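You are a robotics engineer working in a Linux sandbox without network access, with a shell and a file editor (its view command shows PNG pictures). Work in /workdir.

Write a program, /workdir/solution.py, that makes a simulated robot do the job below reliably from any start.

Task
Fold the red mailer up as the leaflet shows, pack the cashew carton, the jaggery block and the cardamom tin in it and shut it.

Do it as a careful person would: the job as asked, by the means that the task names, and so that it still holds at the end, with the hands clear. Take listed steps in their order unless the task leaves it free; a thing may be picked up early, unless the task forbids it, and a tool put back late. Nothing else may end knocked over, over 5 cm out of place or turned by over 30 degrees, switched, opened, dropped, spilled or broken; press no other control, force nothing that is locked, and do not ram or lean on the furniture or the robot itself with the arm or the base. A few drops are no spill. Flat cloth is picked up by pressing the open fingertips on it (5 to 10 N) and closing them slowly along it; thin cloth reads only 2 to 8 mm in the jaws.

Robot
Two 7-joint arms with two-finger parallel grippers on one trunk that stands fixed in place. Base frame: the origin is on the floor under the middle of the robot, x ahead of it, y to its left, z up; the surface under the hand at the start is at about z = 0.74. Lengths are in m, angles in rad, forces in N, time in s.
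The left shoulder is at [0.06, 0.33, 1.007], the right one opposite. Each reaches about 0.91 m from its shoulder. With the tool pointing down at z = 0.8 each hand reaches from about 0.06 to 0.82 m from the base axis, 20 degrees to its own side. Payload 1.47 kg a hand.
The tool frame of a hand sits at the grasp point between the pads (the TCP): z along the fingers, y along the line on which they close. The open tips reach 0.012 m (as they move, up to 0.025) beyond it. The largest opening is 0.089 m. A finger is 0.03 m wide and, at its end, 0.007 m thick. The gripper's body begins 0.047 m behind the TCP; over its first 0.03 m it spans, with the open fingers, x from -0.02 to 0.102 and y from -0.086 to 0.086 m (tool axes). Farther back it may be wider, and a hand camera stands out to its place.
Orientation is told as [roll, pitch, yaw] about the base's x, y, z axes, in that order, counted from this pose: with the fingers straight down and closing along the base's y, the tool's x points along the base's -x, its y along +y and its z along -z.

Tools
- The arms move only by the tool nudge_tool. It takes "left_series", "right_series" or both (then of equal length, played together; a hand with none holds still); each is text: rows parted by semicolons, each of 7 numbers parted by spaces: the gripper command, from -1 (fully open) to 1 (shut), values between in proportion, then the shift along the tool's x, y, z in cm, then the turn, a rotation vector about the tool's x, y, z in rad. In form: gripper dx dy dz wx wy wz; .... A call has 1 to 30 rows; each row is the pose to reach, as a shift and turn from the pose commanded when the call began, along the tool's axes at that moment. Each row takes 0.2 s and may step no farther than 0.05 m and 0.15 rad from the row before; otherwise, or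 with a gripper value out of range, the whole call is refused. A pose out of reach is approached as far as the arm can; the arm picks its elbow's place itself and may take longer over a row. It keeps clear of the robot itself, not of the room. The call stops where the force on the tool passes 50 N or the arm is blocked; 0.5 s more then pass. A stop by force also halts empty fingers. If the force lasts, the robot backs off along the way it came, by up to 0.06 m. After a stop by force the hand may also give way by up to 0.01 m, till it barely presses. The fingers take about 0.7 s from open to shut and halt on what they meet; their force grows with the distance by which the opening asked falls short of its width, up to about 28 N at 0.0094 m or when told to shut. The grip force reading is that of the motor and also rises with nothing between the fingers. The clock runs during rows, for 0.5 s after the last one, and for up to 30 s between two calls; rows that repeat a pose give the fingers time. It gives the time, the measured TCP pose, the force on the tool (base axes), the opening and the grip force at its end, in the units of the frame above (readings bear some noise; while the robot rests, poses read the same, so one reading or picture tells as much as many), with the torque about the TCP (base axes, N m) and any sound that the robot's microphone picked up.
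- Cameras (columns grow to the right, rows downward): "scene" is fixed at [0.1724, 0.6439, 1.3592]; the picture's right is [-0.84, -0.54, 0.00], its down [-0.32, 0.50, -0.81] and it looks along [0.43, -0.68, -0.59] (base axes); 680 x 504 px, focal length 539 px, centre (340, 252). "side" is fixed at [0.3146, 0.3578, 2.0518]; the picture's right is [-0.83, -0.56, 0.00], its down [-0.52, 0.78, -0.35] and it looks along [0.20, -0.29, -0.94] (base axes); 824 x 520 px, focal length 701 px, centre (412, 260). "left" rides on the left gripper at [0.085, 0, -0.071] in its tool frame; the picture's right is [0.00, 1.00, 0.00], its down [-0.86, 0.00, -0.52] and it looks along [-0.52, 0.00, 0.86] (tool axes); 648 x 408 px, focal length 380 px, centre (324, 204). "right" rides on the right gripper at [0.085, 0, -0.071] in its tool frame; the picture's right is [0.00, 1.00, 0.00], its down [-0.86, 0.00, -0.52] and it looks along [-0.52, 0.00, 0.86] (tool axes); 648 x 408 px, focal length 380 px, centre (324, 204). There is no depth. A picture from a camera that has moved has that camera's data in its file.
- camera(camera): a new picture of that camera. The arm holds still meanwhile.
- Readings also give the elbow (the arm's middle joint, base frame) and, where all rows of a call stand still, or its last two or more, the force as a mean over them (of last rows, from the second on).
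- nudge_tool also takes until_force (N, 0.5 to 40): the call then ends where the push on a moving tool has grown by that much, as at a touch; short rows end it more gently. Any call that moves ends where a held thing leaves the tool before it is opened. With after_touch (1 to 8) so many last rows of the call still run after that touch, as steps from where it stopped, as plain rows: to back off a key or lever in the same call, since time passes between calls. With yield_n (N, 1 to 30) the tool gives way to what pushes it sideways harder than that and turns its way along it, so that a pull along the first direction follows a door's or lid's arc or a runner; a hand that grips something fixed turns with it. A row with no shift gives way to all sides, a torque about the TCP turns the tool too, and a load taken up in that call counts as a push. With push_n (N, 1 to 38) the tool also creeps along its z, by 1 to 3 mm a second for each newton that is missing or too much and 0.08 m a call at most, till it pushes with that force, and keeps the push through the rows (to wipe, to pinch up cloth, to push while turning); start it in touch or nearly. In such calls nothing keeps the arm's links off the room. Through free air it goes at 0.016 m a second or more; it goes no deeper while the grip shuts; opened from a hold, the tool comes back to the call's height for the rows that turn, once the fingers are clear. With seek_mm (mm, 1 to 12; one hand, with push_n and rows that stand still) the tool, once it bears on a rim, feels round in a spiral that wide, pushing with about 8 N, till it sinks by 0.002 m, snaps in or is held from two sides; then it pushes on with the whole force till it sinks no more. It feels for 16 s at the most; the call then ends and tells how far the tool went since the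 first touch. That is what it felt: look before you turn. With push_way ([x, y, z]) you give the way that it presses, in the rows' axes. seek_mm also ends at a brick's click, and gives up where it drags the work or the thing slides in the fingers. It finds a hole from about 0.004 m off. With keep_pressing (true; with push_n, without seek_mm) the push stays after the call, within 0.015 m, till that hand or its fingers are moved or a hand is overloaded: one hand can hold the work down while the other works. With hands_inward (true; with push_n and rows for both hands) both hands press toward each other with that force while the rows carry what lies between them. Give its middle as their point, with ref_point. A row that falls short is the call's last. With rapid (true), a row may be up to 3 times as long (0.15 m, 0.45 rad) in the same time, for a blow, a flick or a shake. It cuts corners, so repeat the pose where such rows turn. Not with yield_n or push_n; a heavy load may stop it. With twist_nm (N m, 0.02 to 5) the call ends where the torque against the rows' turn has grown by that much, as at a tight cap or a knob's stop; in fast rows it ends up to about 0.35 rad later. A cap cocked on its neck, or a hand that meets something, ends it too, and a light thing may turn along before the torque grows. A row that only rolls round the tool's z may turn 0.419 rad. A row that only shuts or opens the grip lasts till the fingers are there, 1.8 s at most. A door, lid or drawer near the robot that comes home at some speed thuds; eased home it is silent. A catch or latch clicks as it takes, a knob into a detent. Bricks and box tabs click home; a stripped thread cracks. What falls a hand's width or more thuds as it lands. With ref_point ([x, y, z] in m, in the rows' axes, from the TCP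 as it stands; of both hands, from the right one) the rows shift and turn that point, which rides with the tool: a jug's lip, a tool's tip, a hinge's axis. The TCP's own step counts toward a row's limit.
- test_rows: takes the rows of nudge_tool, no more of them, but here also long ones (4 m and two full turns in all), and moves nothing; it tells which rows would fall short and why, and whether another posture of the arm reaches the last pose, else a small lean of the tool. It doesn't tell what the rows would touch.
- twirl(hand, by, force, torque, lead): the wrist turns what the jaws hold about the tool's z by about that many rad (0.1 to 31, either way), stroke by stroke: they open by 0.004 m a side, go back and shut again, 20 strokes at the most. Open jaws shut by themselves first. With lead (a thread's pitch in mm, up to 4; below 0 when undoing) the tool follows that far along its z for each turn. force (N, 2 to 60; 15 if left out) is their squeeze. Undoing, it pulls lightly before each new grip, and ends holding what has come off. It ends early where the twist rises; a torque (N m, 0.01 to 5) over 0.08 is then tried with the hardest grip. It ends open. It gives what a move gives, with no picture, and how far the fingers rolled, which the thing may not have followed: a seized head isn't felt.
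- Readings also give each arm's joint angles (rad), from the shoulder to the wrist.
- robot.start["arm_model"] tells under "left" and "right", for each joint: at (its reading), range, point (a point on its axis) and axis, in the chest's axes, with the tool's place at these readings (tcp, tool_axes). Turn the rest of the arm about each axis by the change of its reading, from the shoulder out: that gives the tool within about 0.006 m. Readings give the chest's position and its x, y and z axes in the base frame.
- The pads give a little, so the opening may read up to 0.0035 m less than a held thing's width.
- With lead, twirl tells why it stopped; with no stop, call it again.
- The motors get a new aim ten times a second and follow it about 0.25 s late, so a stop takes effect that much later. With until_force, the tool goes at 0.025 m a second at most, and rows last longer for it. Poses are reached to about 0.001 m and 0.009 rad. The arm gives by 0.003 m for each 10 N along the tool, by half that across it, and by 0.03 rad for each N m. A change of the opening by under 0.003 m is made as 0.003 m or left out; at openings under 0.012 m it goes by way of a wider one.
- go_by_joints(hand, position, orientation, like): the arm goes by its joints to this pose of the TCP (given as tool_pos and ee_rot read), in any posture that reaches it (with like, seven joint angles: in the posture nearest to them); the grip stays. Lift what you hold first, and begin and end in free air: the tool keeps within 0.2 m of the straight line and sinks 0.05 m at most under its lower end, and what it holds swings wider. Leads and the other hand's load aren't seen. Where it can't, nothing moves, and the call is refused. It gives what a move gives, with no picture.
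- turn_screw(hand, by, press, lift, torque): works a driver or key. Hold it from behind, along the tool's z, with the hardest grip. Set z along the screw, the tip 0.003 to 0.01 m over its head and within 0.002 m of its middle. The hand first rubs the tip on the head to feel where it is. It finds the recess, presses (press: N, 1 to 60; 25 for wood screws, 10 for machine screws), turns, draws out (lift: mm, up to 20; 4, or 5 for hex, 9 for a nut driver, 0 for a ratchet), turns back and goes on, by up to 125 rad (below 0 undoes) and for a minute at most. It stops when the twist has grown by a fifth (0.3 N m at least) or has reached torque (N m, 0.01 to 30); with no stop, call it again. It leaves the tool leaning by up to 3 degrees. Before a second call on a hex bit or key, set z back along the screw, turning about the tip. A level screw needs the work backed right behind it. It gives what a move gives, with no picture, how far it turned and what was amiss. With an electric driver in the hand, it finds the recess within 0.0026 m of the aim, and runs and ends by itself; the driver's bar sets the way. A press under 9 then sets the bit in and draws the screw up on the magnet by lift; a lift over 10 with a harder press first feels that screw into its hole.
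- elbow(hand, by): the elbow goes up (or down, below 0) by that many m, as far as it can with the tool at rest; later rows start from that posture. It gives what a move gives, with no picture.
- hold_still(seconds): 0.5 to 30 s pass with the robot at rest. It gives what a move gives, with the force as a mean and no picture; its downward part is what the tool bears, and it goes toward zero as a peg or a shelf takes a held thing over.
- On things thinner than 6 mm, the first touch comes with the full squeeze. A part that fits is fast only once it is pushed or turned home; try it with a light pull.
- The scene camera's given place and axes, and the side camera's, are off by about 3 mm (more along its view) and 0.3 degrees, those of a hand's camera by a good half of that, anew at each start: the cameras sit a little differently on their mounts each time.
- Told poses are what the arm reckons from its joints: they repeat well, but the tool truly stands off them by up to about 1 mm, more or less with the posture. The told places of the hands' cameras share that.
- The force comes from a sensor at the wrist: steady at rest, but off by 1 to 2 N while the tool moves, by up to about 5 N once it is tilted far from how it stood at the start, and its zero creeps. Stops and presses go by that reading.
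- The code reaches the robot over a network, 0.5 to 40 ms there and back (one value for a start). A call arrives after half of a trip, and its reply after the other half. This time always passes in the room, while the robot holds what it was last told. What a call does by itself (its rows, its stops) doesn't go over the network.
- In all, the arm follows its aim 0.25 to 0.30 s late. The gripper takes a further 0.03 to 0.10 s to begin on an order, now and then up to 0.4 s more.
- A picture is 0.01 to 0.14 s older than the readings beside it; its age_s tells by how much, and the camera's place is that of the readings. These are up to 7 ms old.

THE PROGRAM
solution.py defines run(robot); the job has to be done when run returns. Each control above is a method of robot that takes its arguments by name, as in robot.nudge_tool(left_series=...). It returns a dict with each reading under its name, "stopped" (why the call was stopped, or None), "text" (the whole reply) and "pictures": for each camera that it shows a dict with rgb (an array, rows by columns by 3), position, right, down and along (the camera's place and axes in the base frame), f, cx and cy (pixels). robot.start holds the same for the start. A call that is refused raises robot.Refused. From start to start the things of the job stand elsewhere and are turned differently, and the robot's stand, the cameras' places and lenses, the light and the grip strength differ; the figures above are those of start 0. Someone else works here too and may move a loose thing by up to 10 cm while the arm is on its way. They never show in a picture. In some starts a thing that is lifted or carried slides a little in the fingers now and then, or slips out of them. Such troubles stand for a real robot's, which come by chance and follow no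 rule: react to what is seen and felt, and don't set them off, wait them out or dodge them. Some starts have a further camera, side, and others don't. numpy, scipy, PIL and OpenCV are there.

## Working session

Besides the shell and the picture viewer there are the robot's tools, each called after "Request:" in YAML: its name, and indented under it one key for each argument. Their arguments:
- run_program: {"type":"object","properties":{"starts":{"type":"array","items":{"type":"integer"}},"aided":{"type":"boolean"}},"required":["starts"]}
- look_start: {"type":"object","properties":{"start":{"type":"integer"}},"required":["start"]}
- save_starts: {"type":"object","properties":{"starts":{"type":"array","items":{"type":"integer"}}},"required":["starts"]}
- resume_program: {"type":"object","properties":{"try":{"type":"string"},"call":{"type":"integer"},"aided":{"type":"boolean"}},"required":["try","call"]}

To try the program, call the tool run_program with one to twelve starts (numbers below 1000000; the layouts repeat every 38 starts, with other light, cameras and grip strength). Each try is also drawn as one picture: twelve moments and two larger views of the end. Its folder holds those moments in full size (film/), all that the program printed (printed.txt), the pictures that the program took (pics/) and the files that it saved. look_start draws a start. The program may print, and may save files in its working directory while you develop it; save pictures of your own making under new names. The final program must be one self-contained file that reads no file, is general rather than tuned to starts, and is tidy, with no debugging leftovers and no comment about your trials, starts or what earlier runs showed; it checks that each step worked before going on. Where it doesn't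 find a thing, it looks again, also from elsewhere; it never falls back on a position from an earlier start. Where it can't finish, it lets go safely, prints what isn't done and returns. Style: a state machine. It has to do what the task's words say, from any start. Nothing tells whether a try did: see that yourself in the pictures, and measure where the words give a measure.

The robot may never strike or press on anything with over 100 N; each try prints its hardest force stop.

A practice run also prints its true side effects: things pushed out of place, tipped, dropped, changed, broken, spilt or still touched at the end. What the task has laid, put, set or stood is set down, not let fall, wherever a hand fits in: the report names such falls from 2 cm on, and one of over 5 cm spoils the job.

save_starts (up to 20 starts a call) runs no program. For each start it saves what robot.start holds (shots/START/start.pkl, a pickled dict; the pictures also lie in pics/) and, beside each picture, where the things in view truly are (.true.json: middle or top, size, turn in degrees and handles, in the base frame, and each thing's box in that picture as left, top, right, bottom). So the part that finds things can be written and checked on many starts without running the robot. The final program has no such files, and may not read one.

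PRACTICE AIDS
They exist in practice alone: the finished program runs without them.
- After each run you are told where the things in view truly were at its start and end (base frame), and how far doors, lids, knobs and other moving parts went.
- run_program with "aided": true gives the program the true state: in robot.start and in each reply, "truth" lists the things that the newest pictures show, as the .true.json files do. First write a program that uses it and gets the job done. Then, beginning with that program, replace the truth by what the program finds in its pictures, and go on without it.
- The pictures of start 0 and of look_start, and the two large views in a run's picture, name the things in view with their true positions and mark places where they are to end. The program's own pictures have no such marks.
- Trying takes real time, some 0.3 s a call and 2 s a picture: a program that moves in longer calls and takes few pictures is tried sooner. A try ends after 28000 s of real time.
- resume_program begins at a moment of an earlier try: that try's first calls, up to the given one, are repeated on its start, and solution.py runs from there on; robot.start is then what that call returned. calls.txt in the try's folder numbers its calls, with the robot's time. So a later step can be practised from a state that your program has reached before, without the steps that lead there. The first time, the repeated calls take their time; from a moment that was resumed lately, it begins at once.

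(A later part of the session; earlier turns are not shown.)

```bash
cd /workdir && cat src/a_base.py src/b1_model.py src/c_hand.py
```

```text
"""Fold the red mailer as its leaflet shows, pack the three goods in it and shut it.

Lengths are in mm, angles in degrees and forces in N. The bench frame has x to the robot's
right, y away from it and z up from the table. The mailer's frame sits in the middle of its
base, with y toward the lid.
"""
import re
from collections import Counter, namedtuple

import cv2
import numpy as np
from numpy.linalg import norm
from scipy.linalg import block_diag
from scipy.ndimage import distance_transform_edt, map_coordinates
from scipy.optimize import minimize
from scipy.spatial import ConvexHull
from scipy.spatial.transform import Rotation

TABLE_Z = 740.0
BENCH = np.array([[0.0, -1, 0], [1, 0, 0], [0, 0, 1]])  # base axes -> bench axes
TOOL_DOWN = np.diag([-1.0, 1, -1])
UP = np.array([0.0, 0, 1])
SHOULDER = np.array([0.06, 0.33, 1.007])  # the left one, in the base frame
WRIST = 248.0  # how far behind the TCP the wrist lies
REACH = 700.0  # from shoulder to wrist
FULL_GAP = 89.0
PAD_WIDTH, PAD_THICKNESS = 30.0, 6.5
CARD = 2.7


class Failed(Exception):
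    """A step did not have its effect."""


class Stopped(Failed):
    """A move ran into something."""


def check(condition, complaint):
    if not condition:
        raise Failed(complaint)


def vec(*values):
    return np.array(values, float)


def sin(degrees):
    return np.sin(np.radians(degrees))


def cos(degrees):
    return np.cos(np.radians(degrees))


def turned(x=0.0, y=0.0, z=0.0):
    """The matrix of a rotation vector in degrees."""
    return cv2.Rodrigues(np.radians(vec(x, y, z)))[0]


def steps(start, end, most):
    """Evenly spaced values after start and up to end, at most `most` apart."""
    return np.linspace(start, end, int(np.max(np.abs(np.subtract(end, start))) / most * 0.999) + 2)[1:]


def to_bench(point):
    return BENCH @ (np.array(point) * 1000) - TABLE_Z * UP


# ---------------------------------------------------------------- the mailer

HALF_DEPTH = 59.0  # from the middle of the base to the front and back creases
WALL = 68.0  # from a wall's foot to its top
SIDE = 90.0  # the middle of a finished side wall
STRIP = 93.3  # the foot of an outer side wall
LID, LID_SIDE = 115.2, 82.2

Panel = namedtuple('Panel', 'parent hinge way outline')  # way: where it extends from its crease


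def both_sides(half):
    return half + [(-x, y) for x, y in half[::-1]]


def both_ends(half):
    return half + [(x, -y) for x, y in half[::-1]]


def blank():
    """The panels of the flat mailer, parents first."""
    panels = {
        'base': Panel(None, (0, 59), (0, -1), both_sides([(93.3, -59), (93.3, 59)])),
        'front': Panel('base', (0, -59), (0, -1), both_sides([(90, -59), (90, -127), (12, -127), (3.5, -116.5)])),
        'back': Panel('base', (0, 59), (0, 1), both_sides([(90, 59), (90, 127)])),
        'lid': Panel('back', (0, 127), (0, 1), both_sides([(82.2, 127), (82.2, 242.2)])),
        'tuck': Panel('lid', (0, 242.2), (0, 1), both_sides([(77.5, 242.2), (77.5, 284), (71.6, 298.1), (57.5, 304)]))}
    ear = [(90, 62.5), (145, 62.5), (145, 110), (120, 123), (90, 124)]
    for side, sign in (('right', 1), ('left', -1)):
        for name, parent, hinge, outline in (
                ('front ear', 'front', 90, [(x, -y) for x, y in ear]),
                ('back ear', 'back', 90, ear),
                ('wing', 'lid', 82.2, [(82.2, 129.5), (100, 135), (120, 149), (141, 177), (141, 213), (82.2, 234.5)]),
                ('wall', 'base', 93.3, both_ends([(93.3, 60.5), (161.3, 60.5)])),
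                ('top', f'{side} wall', 161.3, both_ends([(161.3, 57), (168.1, 57)])),
                ('inner', f'{side} top', 168.1, both_ends([(168.1, 56), (235, 54)]))):
            panels[f'{side} {name}'] = Panel(parent, (sign * hinge, 0), (sign, 0), [(sign * x, y) for x, y in outline])
    return panels


PANELS = blank()


def along_outline(corners, spacing):
    corners = np.array(corners, float)
    return np.vstack([steps(a, b, spacing) for a, b in zip(corners, np.roll(corners, -1, 0))])


def placed(points, place):
    """Points of a thing's own plan, on the bench, when it stands at place (x, y, yaw)."""
    return np.array(points) @ turned(z=place[2])[:2, :2].T + place[:2]


class Mailer:
    """Where the mailer is believed to stand and how far its creases are folded."""

    def __init__(self):
        self.place = vec(0, 0, 0)
        self.folds = dict.fromkeys(PANELS, 0.0)

    @property
    def origin(self):
        return vec(*self.place[:2], 0)

    @property
    def yaw(self):
        return self.place[2]


def on_lid(tilt, along, inward=0.0):
    """The y and z of a point of the lid when it has come down by `tilt` from upright."""
    return (HALF_DEPTH - along * sin(tilt) - inward * cos(tilt),
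            WALL + CARD / 2 + along * cos(tilt) - inward * sin(tilt))


def on_tuck(tilt, fold, along, outward=0.0):
    """The same for a point of the tuck flap."""
    y, z = on_lid(tilt, LID)
    return (y - along * sin(tilt + fold) + outward * cos(tilt + fold),
            z + along * cos(tilt + fold) + outward * sin(tilt + fold))


# ---------------------------------------------------------------- the goods

# spot: its place in the mailer; slide: how far in front of that it is set down; lean: of the hand there
Good = namedtuple('Good', 'size symmetry spot slide lean')
GOODS = {'cashew carton': Good((75, 48, 21), 180, (-33, 12), 10, 13),
         'jaggery block': Good((48, 48, 21), 90, (35, 31), 11, 22),
         'cardamom tin': Good((47, 47, 20), 15, (35, -15), 9, 12)}
JAGGERY_LABEL = (39.5, 27.5)
BOARD = (120, 290, 8)


# ---------------------------------------------------------------- the hands

def overhang(gap):
    """How far the fingertips reach beyond the TCP."""
    return np.interp(gap, [0, 22, 33, 45, 56, 67, 78, 89], [24.5, 24.9, 24.4, 23.5, 21.8, 19.4, 16.3, 12.3])


def pose(x=0.0, y=0.0, z=0.0, roll=0.0, out=0.0, away=0.0, gap=0.0):
    """A hand's pose: the middle of its fingertips, its roll, its lean and its opening.

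    At roll 0 the camera is on the robot's side, at 90 toward the other hand, at 180 on
    the far side and at 270 on the outside. The wrist leans by `out` and `away`.
    """
    return vec(x, y, z, roll, out, away, gap)


def station(roll, gap=0.0):
    """Beside the mailer, where a hand can turn freely."""
    return pose(225, -40, 150, roll, gap=gap)


def opened(p, gap):
    return pose(*p[:6], gap)


def attitude(p):
    """The directions of a right hand's camera, closing line and fingers, as columns."""
    return turned(-p[5], p[4]) @ turned(z=-90 - p[3]) @ np.diag([1, -1, -1])


def drawn_back(p, distance):
    return p + pose(*-distance * attitude(p)[:, 2])


def dip(p):
    """How far the lowest corner of the fingertips lies under their middle."""
    return np.abs(attitude(p)[2, :2]) @ vec(PAD_WIDTH / 2, p[6] / 2 + PAD_THICKNESS)


def hand_points(p):
    """Points on the fingers, the linkage and the camera of a hand."""
    half = p[6] / 2
    levels = [(0, -15, 15, 0), (0, -15, 15, half + PAD_THICKNESS), (46, -15, 15, half + 19),
              (62, -20, 20, 50 + 0.8 * half), (85, -20, 102, 25), (120, -58, 102, 35)]
    points = [(x, y, -height) for height, *ends, side in levels for x in np.linspace(*ends, 4) for y in (-side, side)]
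    return p[:3] + points @ attitude(p).T


class Hand:
    """One arm, moved in the mailer's frame, mirrored so that +x is always its own side."""

    def __init__(self, robot, name, mailer, readings):
        self.robot, self.name, self.mailer, self.readings = robot, name, mailer, readings
        self.sign = 1 if name == 'right' else -1
        self.shoulder = to_bench(SHOULDER * vec(1, -self.sign, 1))
        self.settle()
        self.gap = self.opening()
        self.pressing = self.pinching = self.loaded = False
        self.clicks = 0

    def measured(self):
        axes = Rotation.from_euler('xyz', self.readings[self.name + '_ee_rot']).as_matrix()
        return to_bench(self.readings[self.name + '_tool_pos']), BENCH @ axes @ TOOL_DOWN

    def opening(self):
        return 1000 * self.readings[self.name + '_gripper_width']

    def frame(self):
        return turned(z=self.mailer.yaw) @ np.diag([self.sign, 1, 1])

    def local(self, point):
        return self.frame().T @ (point - self.mailer.origin)

    def force(self):
        return self.frame().T @ BENCH @ self.readings[self.name + '_wrist_force']

    def to_tool(self, p):
        axes = self.frame() @ attitude(p) @ np.diag([1, self.sign, 1])
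        return self.mailer.origin + self.frame() @ p[:3] - axes[:, 2] * overhang(p[6]), axes

    def to_pose(self, tcp, axes, gap):
        camera, _, down = (self.frame().T @ axes).T
        lean = np.arctan2(np.hypot(*down[:2]), -down[2])
        out, away = np.degrees(-down[:2] / np.sinc(lean / np.pi))
        camera = turned(away, -out) @ camera
        least = self.sign * self.mailer.yaw - 45
        roll = (-90 - np.degrees(np.arctan2(camera[1], camera[0])) - least) % 360 + least
        return pose(*self.local(tcp + axes[:, 2] * overhang(gap)), roll, out, away, gap)

    def aim(self):
        """The pose last commanded."""
        return self.to_pose(self.tcp, self.axes, self.gap)

    def here(self):
        """The pose last measured."""
        return self.to_pose(*self.measured(), self.gap)

    def settle(self):
        """Count further moves from the measured pose; for a hand that bears no load."""
        self.tcp, self.axes = self.measured()

    def reaches(self, p):
        tcp, axes = self.to_tool(p)
        return norm(tcp - WRIST * axes[:, 2] - self.shoulder) < REACH

    def leaned(self, p, way=None):
        """The pose p, leaning toward the shoulder, or that way, as much as the arm needs to reach it."""
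        way = (self.local(self.shoulder) - p[:3])[:2] if way is None else way
        choices = [p + pose(out=way[0], away=way[1]) * lean / norm(way) for lean in range(31)]
        return next(filter(self.reaches, choices), choices[-1])

    def on_bench(self, x, y, z, roll=0.0, gap=0.0):
        """An upright pose given in the (mirrored) bench frame."""
        return pose(*self.local(vec(self.sign * x, y, z)), roll + self.sign * self.mailer.yaw, gap=gap)

    def rows(self, poses, step):
        rows, last = [], self.aim()
        for p in poses:
            change = p - last
            turn = np.degrees(Rotation.from_matrix(attitude(last).T @ attitude(last + change / 10)).magnitude()) * 10
            turn = max(turn, norm(change[3:6]))
            count = int(max(norm(change[:3]) / step, turn / 7.8, abs(change[6]) / 30) * 0.999) + 1
            rows += [last + change * (i + 1) / count for i in range(count)]
            last = p
        return rows

    def series(self, rows):
        lines = []
        for row in rows:
            tcp, axes = self.to_tool(row)
            turn = Rotation.from_matrix(self.axes.T @ axes).as_rotvec()
            grip = np.clip(1 - 2 * row[6] / FULL_GAP, -1, 1)
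            lines.append(' '.join(f'{v:.4f}' for v in (grip, *self.axes.T @ (tcp - self.tcp) / 10, *turn)))
        return '; '.join(lines)

    def move(self, *poses, **options):
        return drive({self: poses}, **options)

    def shift(self, x=0.0, y=0.0, z=0.0, **options):
        return self.move(self.aim() + pose(x, y, z), **options)

    def push(self, force, *poses):
        """Go through the poses while pushing with this force, and keep pushing afterwards."""
        way = self.axes.T @ self.frame() @ force
        self.move(*poses, push_n=float(norm(way)), push_way=(way / norm(way)).tolist(), keep_pressing=True)
        self.follow_creep()
        self.pressing = True

    def follow_creep(self):
        """A pushing tool moves its own aim."""
        self.tcp = self.measured()[0] - self.frame() @ self.give(self.force())

    def give(self, force):
        """How far the command has to lead the tool for it to push with this force."""
        radial = self.frame().T @ (self.tcp - self.shoulder) * vec(1, 1, 0)
        radial /= norm(radial)
        return vec(0.64, 0.64, 0.5) * force + 0.27 * (radial * force[2] + UP * (radial @ force))

    def touch(self, depth, force=2.5):
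        """Feel downward; tells whether something was met."""
        return self.shift(z=-depth, step=2.5, until_force=force)

    def wait(self, seconds):
        self.readings.update(self.robot.hold_still(seconds=seconds))

    def hold_down(self, p, force):
        """Press on the card that lies flat under p, and keep pressing."""
        self.move(pose(*p[:2], dip(p) + CARD + 4, *p[3:]), step=15)
        check(self.touch(12, 3) and self.here()[2] < dip(p) + CARD + 4, 'the hand does not rest on flat card')
        start, lead = self.aim(), pose(*self.give(-force * UP)[:2])
        self.push(-force * UP, *[start + lead * min(1, i / 6) for i in range(1, 9)])

    def let_up(self):
        self.follow_creep()
        self.move(self.here(), self.here() + pose(z=16), step=10)

    def pinch(self, p):
        """Take an upright wall between the fingers from above."""
        self.move(opened(p, 40), p, p, p, step=15)
        self.pinching = True

    def holds_load(self):
        return self.loaded and self.opening() > self.gap + 1.5

    def release(self, distance=70):
        """Open a little and draw back along the fingers."""
        p = opened(self.aim(), min(self.opening() + 20, FULL_GAP))
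        self.pinching = self.loaded = False
        self.move(p, p, drawn_back(p, distance), step=25)

    def carry(self, places):
        """Slide the mailer, which this hand pinches, through the places (x, y and yaw on the bench)."""
        grip, start, tools = self.aim(), self.mailer.place.copy(), []
        for place in places:
            self.mailer.place = place
            tools.append(self.to_tool(grip))
        self.mailer.place = start
        self.move(*[self.to_pose(*tool, 0) for tool in tools], step=15)
        self.mailer.place = places[-1]

    def rearrange(self, p):
        """Go to p by the joints, into the posture with the elbow up."""
        tcp, axes = self.to_tool(p)
        offset = tcp - self.shoulder
        bearing, far = np.arctan2(-self.sign * offset[0], offset[1]), (norm(offset[:2]) - 420) / 250
        twist = np.radians(p[3] - self.sign * self.mailer.yaw - 180) + bearing
        like = [bearing, 0.7 * far, 0, 2.1 - far, 0, 1.2, twist]
        self.readings.update(self.robot.go_by_joints(
            hand=self.name, position=(BENCH.T @ (tcp + TABLE_Z * UP) / 1000).tolist(),
            orientation=Rotation.from_matrix(BENCH.T @ axes @ TOOL_DOWN).as_euler('xyz').tolist(),
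            like=np.clip(like, -3, 3).tolist()))
        self.settle()

    def home(self):
        return self.on_bench(290, 380, 270, 180, self.gap)

    def untwist(self):
        """From above the work: leave a posture with the elbow down or the wrist turned over."""
        joints = self.readings[self.name + '_joint angles']
        if abs(joints[2]) > 1.4 or abs(joints[4]) > 2.3 or joints[5] < 0:
            self.rearrange(self.home())

    def park(self, roll, gap=0.0):
        """Go beside the mailer and turn to this roll there."""
        self.move(pose(*station(roll)[:3], *self.aim()[3:]))
        self.untwist()
        self.move(station(roll, gap))


def drive(paths, step=40.0, **options):
    """Lead each hand through its poses, all at once. Tells whether a touch (until_force) ended it."""
    rows = {hand: hand.rows(poses, step) for hand, poses in paths.items()}
    total = max(map(len, rows.values()))
    rows = {hand: path + path[-1:] * (total - len(path)) for hand, path in rows.items()}
    first, begin = next(iter(paths)), 0
    while begin < total:
        end = min(total, begin + 30)
        while any(norm((row - path[begin])[3:6]) > 140 for path in rows.values() for row in path[begin:end]):
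            end -= 1
        reply = first.robot.nudge_tool(
            **{hand.name + '_series': hand.series(path[begin:end]) for hand, path in rows.items()}, **options)
        first.readings.update(reply)
        stop = re.search(r'stopped in row (\d+).*', reply['text'])
        if stop:
            end = begin + int(stop[1])
        for hand, path in rows.items():
            (hand.tcp, hand.axes), hand.gap = hand.to_tool(path[end - 1]), path[end - 1][6]
            hand.clicks += ''.join(re.findall(r'heard:.*', reply['text'])).count('click')
            hand.pressing = False
            if reply['stopped']:
                hand.settle()
            elif hand.name + ' hand out of reach' in reply['text'] and 'push_n' not in options:
                short = norm(hand.here() - hand.aim())
                hand.settle()
                check(short < 10, f'the {hand.name} hand cannot get there')
        if reply['stopped']:
            if 'as much as was asked' in reply['text']:
                return True
            if 'left the tool' not in reply['text']:
                raise Stopped(reply['stopped'])
            check(not first.loaded, 'what the hand held slipped out')
            end = max(end - 1, begin + 1)
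        begin = end
    for hand in paths:
        if not options and not hand.pinching and norm(hand.force()) < 1.2 and norm(hand.here() - hand.aim()) > 2:
            hand.settle()
    return False
```

```bash
cd /workdir && cat src/b2_eyes.py; cat dev/mk.py
```

```text
# ---------------------------------------------------------------- pictures

CAMERAS = {'left': 1.8, 'right': 1.8, 'scene': 4.0, 'side': 4.0}  # how many mm each may be off on its mount
BEARINGS = 16


def unit(vectors):
    return vectors / norm(vectors, axis=-1, keepdims=True)


def dots(a, b):
    return np.einsum('...i,...i', a, b)


def bearing(ways):
    return np.arctan2(ways[..., 1], ways[..., 0]) / (2 * np.pi) * BEARINGS


class View:
    """A picture, balanced so that the table is grey, and its camera's place over the bench."""

    def __init__(self, camera, picture):
        self.camera, self.focal = camera, picture['f']
        self.centre = vec(picture['cx'], picture['cy']) - 0.5
        axes = BENCH @ np.transpose([picture[key] for key in ('right', 'down', 'along')])
        self.told = self.eye, self.axes = to_bench(picture['position']), Rotation.from_matrix(axes).as_matrix()
        rgb = cv2.GaussianBlur(np.asarray(picture['rgb'], np.float32), (0, 0), 0.9)
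        greyish = rgb[(rgb.min(2) > 0.7 * rgb.max(2) + 4) & (rgb.max(2) < 235)]
        grey = np.median(greyish, axis=0) if len(greyish) > 500 else np.ones(3, np.float32)
        self.rgb = rgb * (grey.mean() / grey)

    def mount(self, error):
        eye, axes = self.told
        self.eye, self.axes = eye + axes @ error[:3], axes @ turned(*error[3:])

    def pixels(self, points):
        ahead = (points - self.eye) @ self.axes
        return self.centre + self.focal * ahead[..., :2] / np.maximum(ahead[..., 2:], 1)

    def rays(self, pixels):
        return unit(np.column_stack([pixels - self.centre, np.full(len(pixels), self.focal)])) @ self.axes.T

    def tint(self, weights):
        """A mix of the colours as a share of the brightness."""
        return self.rgb @ np.float32(weights) / (self.rgb.sum(2) + 25)


def read(image, pixels, outside=0):
    """The values of an image at these pixels."""
    column, row = np.moveaxis(np.rint(pixels).astype(int), -1, 0)
    within = (column >= 0) & (column < image.shape[1]) & (row >= 0) & (row < image.shape[0])
    return np.where(within, image[row * within, column * within], outside)


class RedEdges:
    """Where red ends in a view; for each pixel and bearing, the nearest such edge that faces that way."""

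    def __init__(self, view):
        def across(image, distance):
            return map_coordinates(image, (pixels + distance * ways).T[::-1], order=1, mode='nearest')

        strength, share = view.rgb @ np.float32([1, -2, 1]), view.tint([1, -2, 1])
        slope = np.dstack([cv2.Sobel(strength, -1, 1, 0), cv2.Sobel(strength, -1, 0, 1)]) / 8
        steepness = norm(slope, axis=2)
        rows, columns = np.nonzero(steepness > 1.5)
        pixels, ways = np.column_stack([columns, rows]), -unit(slope[rows, columns])
        before, at, after = (across(steepness, distance) for distance in (-1, 0, 1))
        inside, outside = across(share, -2), np.minimum(across(share, 1.7), across(share, 3))
        keep = (at > before) & (at >= after) & (inside > 0.14) & (outside < 0.7 * inside - 0.02)
        before, at, after, ways = before[keep], at[keep], after[keep], ways[keep]
        self.view, self.red = view, share > 0.17
        self.pixels = np.vstack([pixels[keep] + ways * ((after - before) / (4 * at - 2 * before - 2 * after))[:, None], (1e7, 1e7)])
        self.nearest = np.full((BEARINGS, *share.shape), -1, np.int32)
        for sector, nearest in enumerate(self.nearest):
            members = np.flatnonzero(cos((bearing(ways) - sector) * 360 / BEARINGS) > cos(28))
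            if len(members):
                nearest[rows[keep][members], columns[keep][members]] = members
                nearest[:] = nearest[tuple(distance_transform_edt(nearest < 0, return_distances=False, return_indices=True))]

    def match(self, points, ways):
        """For outline points that face these ways: the nearest edges, how many pixels off they are, and if red lies there."""
        pixels = self.view.pixels(points)
        sectors = np.rint(bearing(ways @ self.view.axes)).astype(int) % BEARINGS
        cells = read(np.arange(self.red.size).reshape(self.red.shape), pixels, -1)
        edges = self.pixels[np.where(cells < 0, -1, self.nearest.reshape(BEARINGS, -1)[sectors, cells])]
        return edges, norm(edges - pixels, axis=-1), self.red.ravel()[cells] & (cells >= 0)

    def agreement(self, points, ways, slack):
        """How much of an outline lies within `slack` mm of an edge, less what runs through plain red."""
        _, off, red = self.match(points, ways)
        scale = self.view.focal / norm(points - self.view.eye, axis=-1)
        close = np.maximum(1 - (off / (1 + slack * scale)) ** 2, 0)
        return ((close - 0.6 * (red & (close == 0))) * np.minimum(scale, 1)).sum(-1)


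# ---------------------------------------------------------------- finding the mailer

def outline_samples():
    """Points round every panel of the flat mailer: their panels, places, outward ways and whether the card is cut there."""
    samples = []
    for index, panel in enumerate(PANELS.values()):
        corners = np.array(panel.outline, np.float32)
        winding = np.sign(cv2.contourArea(corners, True))
        for a, b in zip(corners, np.roll(corners, -1, 0)):
            way, count = winding * unit(vec(b[1] - a[1], a[0] - b[0], 0)), int(norm(b - a) / 7) + 1
            samples += [(index, vec(*a + (b - a) * (i + 0.5) / count, 0), way) for i in range(count)]
    owners, points, ways = map(np.array, zip(*samples))
    beyond = points + ways + UP
    return owners, points, ways, (beyond @ BOUNDS).max(2).min(0) > -0.2


BOUNDS = np.array([np.resize(ConvexHull(panel.outline).equations, (8, 3)).T for panel in PANELS.values()])
OWNERS, OUTLINE, OUTWARD, CUT = outline_samples()


class Shape:
    """The mailer in space, for its place (x, y, yaw) followed by all its folds."""

    def __init__(self, values):
        frames = {None: (turned(z=values[2]), vec(*values[:2], CARD / 2))}
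        self.twists = [vec(1, 0, 0, 0, 0, 0), vec(0, 1, 0, 0, 0, 0), twist(frames[None][1], UP)]
        moved_by = {None: np.arange(len(values)) < 3}
        for index, (name, panel) in enumerate(PANELS.items(), 3):
            axes, origin = frames[panel.parent]
            hinge, axis = vec(*panel.hinge, 0), vec(panel.way[1], -panel.way[0], 0)
            folded = axes @ turned(*axis * values[index])
            frames[name] = folded, origin + (axes - folded) @ hinge
            self.twists.append(twist(origin + axes @ hinge, axes @ axis))
            moved_by[name] = moved_by[panel.parent] | (np.arange(len(values)) == index)
        self.axes, self.origins = (np.array([frames[name][part] for name in PANELS]) for part in (0, 1))
        self.moved_by = np.array([moved_by[name] for name in PANELS])

    def crossings(self, eye, points, margin):
        """For each panel and point: at what share of the way from the eye the panel lies, or infinity."""
        starts, rays = (eye - self.origins)[:, None] @ self.axes, (points - eye) @ self.axes
        shares = -starts[..., 2] / (rays[..., 2] + 1e-9)
        met = ((starts + shares[..., None] * rays + UP) @ BOUNDS).max(2) < margin
        return np.where(met & (shares > 0), shares, np.inf)

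    def outline(self, view):
        """Where red should end in a view: the points, their outward ways square to the sight line, and their panels."""
        axes = self.axes[OWNERS]
        points, outward = dots(axes, OUTLINE[:, None]) + self.origins[OWNERS], dots(axes, OUTWARD[:, None])
        sight = unit(view.eye - points)
        face = axes[..., 2] * np.sign(dots(axes[..., 2], sight))[:, None]
        points += face * CARD / 2
        frontal, edge_on = dots(face, sight), dots(outward, sight)
        ways = unit(outward * frontal[:, None] - face * edge_on[:, None])
        covers = self.crossings(view.eye, points - 2 * outward, 1.5) < 1
        striped = CUT & (edge_on * CARD * view.focal > 1.6 * norm(view.eye - points, axis=1))
        clear = np.isinf(self.crossings(view.eye, points + 3 * ways, 1)).all(0)
        seen = ~covers.any(0) & (striped | clear) & (CUT | (edge_on < 0)) & (frontal > 0.08)
        points += ways * np.where(striped, -0.4, 0.4)[:, None]
        return points[seen], ways[seen], OWNERS[seen]


def twist(point, axis):
    """The motion of space for one degree about an axis through a point."""
    return np.radians(np.r_[np.cross(point, axis), axis])


# ---------------------------------------------------------------- finding the goods

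def rounded_block(size, radius):
    """Points on a block with rounded upright edges, about its middle."""
    angles = np.arange(7.5, 360, 15)
    ring = np.column_stack([cos(angles), sin(angles)])
    plan = np.sign(ring) * (vec(*size[:2]) / 2 - radius) + radius * ring
    return np.array([(*point, z) for point in plan for z in (-size[2] / 2, size[2] / 2)])


def patches(view, name):
    """How one of the goods shows: bodies, each with an image in which it is brighter than one of some levels."""
    size = GOODS[name].size
    if name == 'cashew carton':
        return [(rounded_block(size, 0), view.tint([-1, 0, 1]), (0.05, 0.1, 0.15))]
    if name == 'cardamom tin':
        tin, unred = rounded_block(size, size[0] / 2), view.tint([-1, 2, -1])
        return [(tin, unred, (0.025, 0.05, 0.08)), (tin[1::2], np.minimum(unred, view.tint([0, 1, -1]) - 0.11), (-0.05, -0.01))]
    label = rounded_block((*JAGGERY_LABEL, 0), 0) + UP * size[2] / 2
    reddish, yellowish = view.tint([1, -1, 0]), view.tint([0, 1, -1])
    return [(label, -reddish, (-0.12, -0.09, -0.06)),
            (label, np.minimum(-reddish, 3 * yellowish - 0.15), (-0.1, -0.07)),
            (rounded_block(size, 5), np.minimum(reddish, 2 * yellowish), (0.06, 0.12, 0.17))]


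def fit_body(view, body, contour, height):
    """How well a body, lying on the table or the board, can cover this contour, and its place (x, y, z, yaw) then."""
    def misfit(values):
        shadow = cv2.convexHull(np.float32(view.pixels(body @ turned(z=values[2]).T + (*values[:2], z))))
        shared = cv2.intersectConvexConvex(hull, shadow)[0]
        return -min(shared, area) / (cv2.contourArea(hull) + cv2.contourArea(shadow) - shared)

    hull = cv2.convexHull(np.float32(contour + [(0.5, 0), (0, 0.5), (-0.5, 0), (0, -0.5)]).reshape(-1, 2))
    area = cv2.contourArea(contour) + cv2.arcLength(contour, True) / 2
    rays = view.rays(hull[:, 0])
    plan = view.eye + rays * (height / 2 + body[:, 2].mean() + 4 - view.eye[2]) / np.minimum(rays[:, 2:], -0.1)
    (x, y), sides, yaw = cv2.minAreaRect(np.float32(plan[:, :2]))
    if not (0.7 < np.prod(sides) / np.prod(np.ptp(body, axis=0)[:2]) < 3.5 and abs(x) < 600 and 250 < y < 950):
        return 0, None
    around = view.pixels(rounded_block((92, 92, 0), 46) + (x, y, 4))
    red, green, blue = (read(view.rgb[..., channel], around) for channel in range(3))
    ground = (red > 0) & [cv2.pointPolygonTest(hull, tuple(pixel), True) < -2 for pixel in around]
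    wooden = (red > 1.12 * green) & (green > 1.05 * blue) & (red < 1.7 * green)
    z = height / 2 + (BOARD[2] if (wooden & ground).sum() > 0.45 * ground.sum() else CARD / 2)
    start = min((vec(x, y, yaw + turn) for turn in range(0, 180, 15)), key=misfit)
    best = minimize(misfit, start, method='Nelder-Mead',
                    options={'initial_simplex': start + 4 * np.eye(4, 3), 'xatol': 0.1, 'fatol': 1e-3})
    return -best.fun, vec(*best.x[:2], z, best.x[2])


def sightings(view, name):
    """Everything in a view that may be this one of the goods: how well it matches, and its place."""
    for body, image, levels in patches(view, name):
        for level in levels:
            for contour in cv2.findContours(np.uint8(image > level), cv2.RETR_LIST, cv2.CHAIN_APPROX_SIMPLE)[0]:
                if cv2.contourArea(contour, True) < -50:
                    overlap, place = fit_body(view, body, contour, GOODS[name].size[2])
                    if overlap > 0.8:
                        yield overlap - norm(place[:3] - view.eye) / 8000, place


class Eyes:
    """Finds the mailer and the goods, and learns on the way how the cameras sit on their mounts."""

    def __init__(self, robot, mailer):
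        self.robot, self.mailer = robot, mailer
        self.mounts = np.zeros((len(CAMERAS), 6))
        self.certainty = np.diag(np.outer(list(CAMERAS.values()), [1, 1, 1.4, 0.1, 0.1, 0.1]).ravel() ** -2)

    def views(self, cameras=CAMERAS):
        views = [View(camera, self.robot.camera(camera=camera)['pictures'][camera])
                 for camera in cameras if camera != 'side' or camera in self.robot.start['pictures']]
        return self.mounted(views, self.mounts)

    @staticmethod
    def mounted(views, mounts):
        for view in views:
            view.mount(mounts[list(CAMERAS).index(view.camera)])
        return views

    def agreement(self, edges, values, slack):
        shape = Shape(values)
        return sum(seen.agreement(*shape.outline(seen.view)[:2], slack) for seen in edges)

    def search(self, edges, values, reach, turn):
        """The best few places for the mailer's shape within this reach and turn."""
        shape, pace = Shape(values), 10
        outlines = [[part[::2] for part in shape.outline(seen.view)[:2]] for seen in edges]
        origin, grid = vec(*values[:2], 0), np.arange(-reach, reach + 1, pace)
        shifts = np.stack(np.meshgrid(grid, grid, 0), -1).reshape(-1, 1, 3)
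        places, scores = [], []
        for yaw in range(-turn, turn + 1, 5):
            axes = turned(z=yaw).T
            scores += [sum(seen.agreement((points - origin) @ axes + origin + shifts, ways @ axes, 1.3 * pace)
                           for seen, (points, ways) in zip(edges, outlines))]
            places += [values[:3] + shifts[:, 0] + yaw * UP]
        places, scores = np.vstack(places), np.hstack(scores)
        for _ in range(3):
            place = places[scores.argmax()]
            scores[norm((places - place) * (1, 1, 2), axis=1) < 25] = -np.inf
            yield np.r_[place, values[3:]]

    def refine(self, edges, values, expected, spreads, slacks):
        """Fit the values and the cameras' mounts to the edges. Also returns what is then certain of the mounts."""
        count, values, mounts = len(values), values.copy(), self.mounts.copy()
        prior = block_diag(np.diag(spreads ** -2), self.certainty)
        for slack in slacks:
            shape = Shape(values)
            matrix, pull = prior.copy(), prior @ np.r_[expected - values, (self.mounts - mounts).ravel()]
            for seen, view in zip(edges, self.mounted([seen.view for seen in edges], mounts)):
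                points, ways, owners = shape.outline(view)
                found, off, _ = seen.match(points, ways)
                distance = norm(points - view.eye, axis=1)
                weights = np.maximum(1 - (off / (1.5 + slack * view.focal / distance)) ** 2, 0) ** 2
                weights /= 2.5 + 4 * (distance / view.focal) ** 2
                lines = np.hstack([ways, np.cross(points, ways)])
                rates = np.zeros((len(points), len(pull)))
                rates[:, :count] = lines @ np.transpose(shape.twists) * shape.moved_by[owners]
                first = count + 6 * list(CAMERAS).index(view.camera)
                rates[:, first:first + 3] = -ways @ view.axes
                rates[:, first + 3:first + 6] = -lines @ np.transpose([twist(view.eye, axis) for axis in view.axes.T])
                matrix += rates.T * weights @ rates
                pull += rates.T * weights @ (distance * dots(view.rays(found), ways))
            change = np.linalg.solve(matrix, pull)
            values += change[:count]
            mounts += change[count:].reshape(-1, 6)
        self.mounted([seen.view for seen in edges], self.mounts)
        return values, mounts, np.linalg.inv(np.linalg.inv(matrix)[count:, count:])

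    def scan(self, edges, values, index, likely, slack):
        """The values with one fold set to the angle that suits the edges best."""
        trials = np.tile(values, (33, 1))
        trials[1:, index] = np.linspace(-8, 116, 32)
        return max(trials, key=lambda trial: self.agreement(edges, trial, slack) - np.sqrt(abs(trial[index] - likely)))

    def find_mailer(self, folds, views=None, reach=120, turn=30):
        """Measure the mailer near where it was. `folds` are those that have changed, with their likely angles."""
        edges = [RedEdges(view) for view in views or self.views()]
        loose = {name: index for index, name in enumerate(PANELS, 3) if name in ('front', 'back', 'lid', *folds)}
        expected = np.r_[self.mailer.place, list({**self.mailer.folds, **folds}.values())]
        rigid = np.r_[500, 500, 500, np.full(len(PANELS), 0.7)]
        spreads = np.r_[rigid[:3], [15 if name in folds else 6 if name in loose else 0.7 for name in PANELS]]
        fits = [self.refine(edges, start, expected, rigid, (12, 9, 6, 4))[0]
                for start in (expected, *self.search(edges, expected, reach, turn))]
        values = max(fits + [expected], key=lambda fit: self.agreement(edges, fit, 5))
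        for slack in (6, 3):
            for index in loose.values():
                values = self.scan(edges, values, index, expected[index], slack)
            values, mounts, certainty = self.refine(edges, values, expected, spreads, (slack, slack, 3, 2, 1.5))
        self.score = self.agreement(edges, values, 3) #DEV
        self.edges = edges #DEV
        check(self.agreement(edges, values, 3) > 45, 'the mailer is not to be seen')
        self.mounts, self.certainty = mounts, certainty
        self.mailer.place = values[:3]
        self.mailer.folds.update({name: values[index] for name, index in loose.items()})

    def find_good(self, name, near, views):
        """The place (x, y, z, yaw) of one of the goods, or None."""
        found = [sighting for view in views for sighting in sightings(view, name)]
        return max(found, key=lambda sighting: sighting[0] - norm((sighting[1] - near)[:2]) / 3000, default=(0, None))[1]

    def find_everything(self):
        """Find the flat mailer anywhere within reach. Returns the places of the goods and the corners of their board."""
        views = self.views()
        self.mailer.place = vec(-50, 520, 0)
        self.find_mailer({}, views, 300, 180)
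        self.mailer.place[2] = (self.mailer.yaw + 180) % 360 - 180
        goods = {name: self.find_good(name, vec(0, 550, 0, 0), self.mounted(views, self.mounts)) for name in GOODS}
        check(all(place is not None for place in goods.values()), 'not all the goods are to be seen')
        row = np.array(list(goods.values()))[:, :2]
        check(norm(row - row.mean(0), axis=1).max() < BOARD[1] / 2, 'the goods seen are not on one board')
        across = np.linalg.svd(row - row.mean(0))[2][1]
        corners = np.array([(-1, -1), (1, -1), (1, 1), (-1, 1)]) * BOARD[:2] / 2
        return goods, np.float32(placed(corners, vec(*row.mean(0), np.degrees(np.arctan2(across[1], across[0])))))
# usage: mk.py [final] [true] [stop=STATE] [from=runs/NNN/stateN.pkl]
import sys,os,re,glob
os.chdir('/workdir')
A=dict((a.split('=')+[1])[:2] for a in sys.argv[1:])
src=''.join(open(f).read() for f in sorted(glob.glob('src/*.py')))
out=src if 'final' not in A else ''.join(l for l in src.splitlines(True) if '#DEV' not in l)
if 'final' not in A:
    kept=open(A['from'],'rb').read() if 'from' in A else None
    n0=int(re.findall(r'state(\d+)',A['from'])[0]) if kept else 0
    n0=int(A.get('n0',n0))
    out+=f"\nN0={n0}; TRUE={'true' in A}; STOP={A.get('stop')!r}; KEPT={kept!r}\nSOURCE={' '.join(re.findall('''return '[a-z_]+' '''.strip(),src))!r}\n"+open('dev/aid.py').read()+(open(A['exp']).read() if 'exp' in A else '')
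open('solution.py','w').write(out); compile(out,'s','exec'); print(len(src.splitlines()),'lines')
```

```bash
cd /workdir && python3 dev/mk.py
```

```text
1528 lines
```

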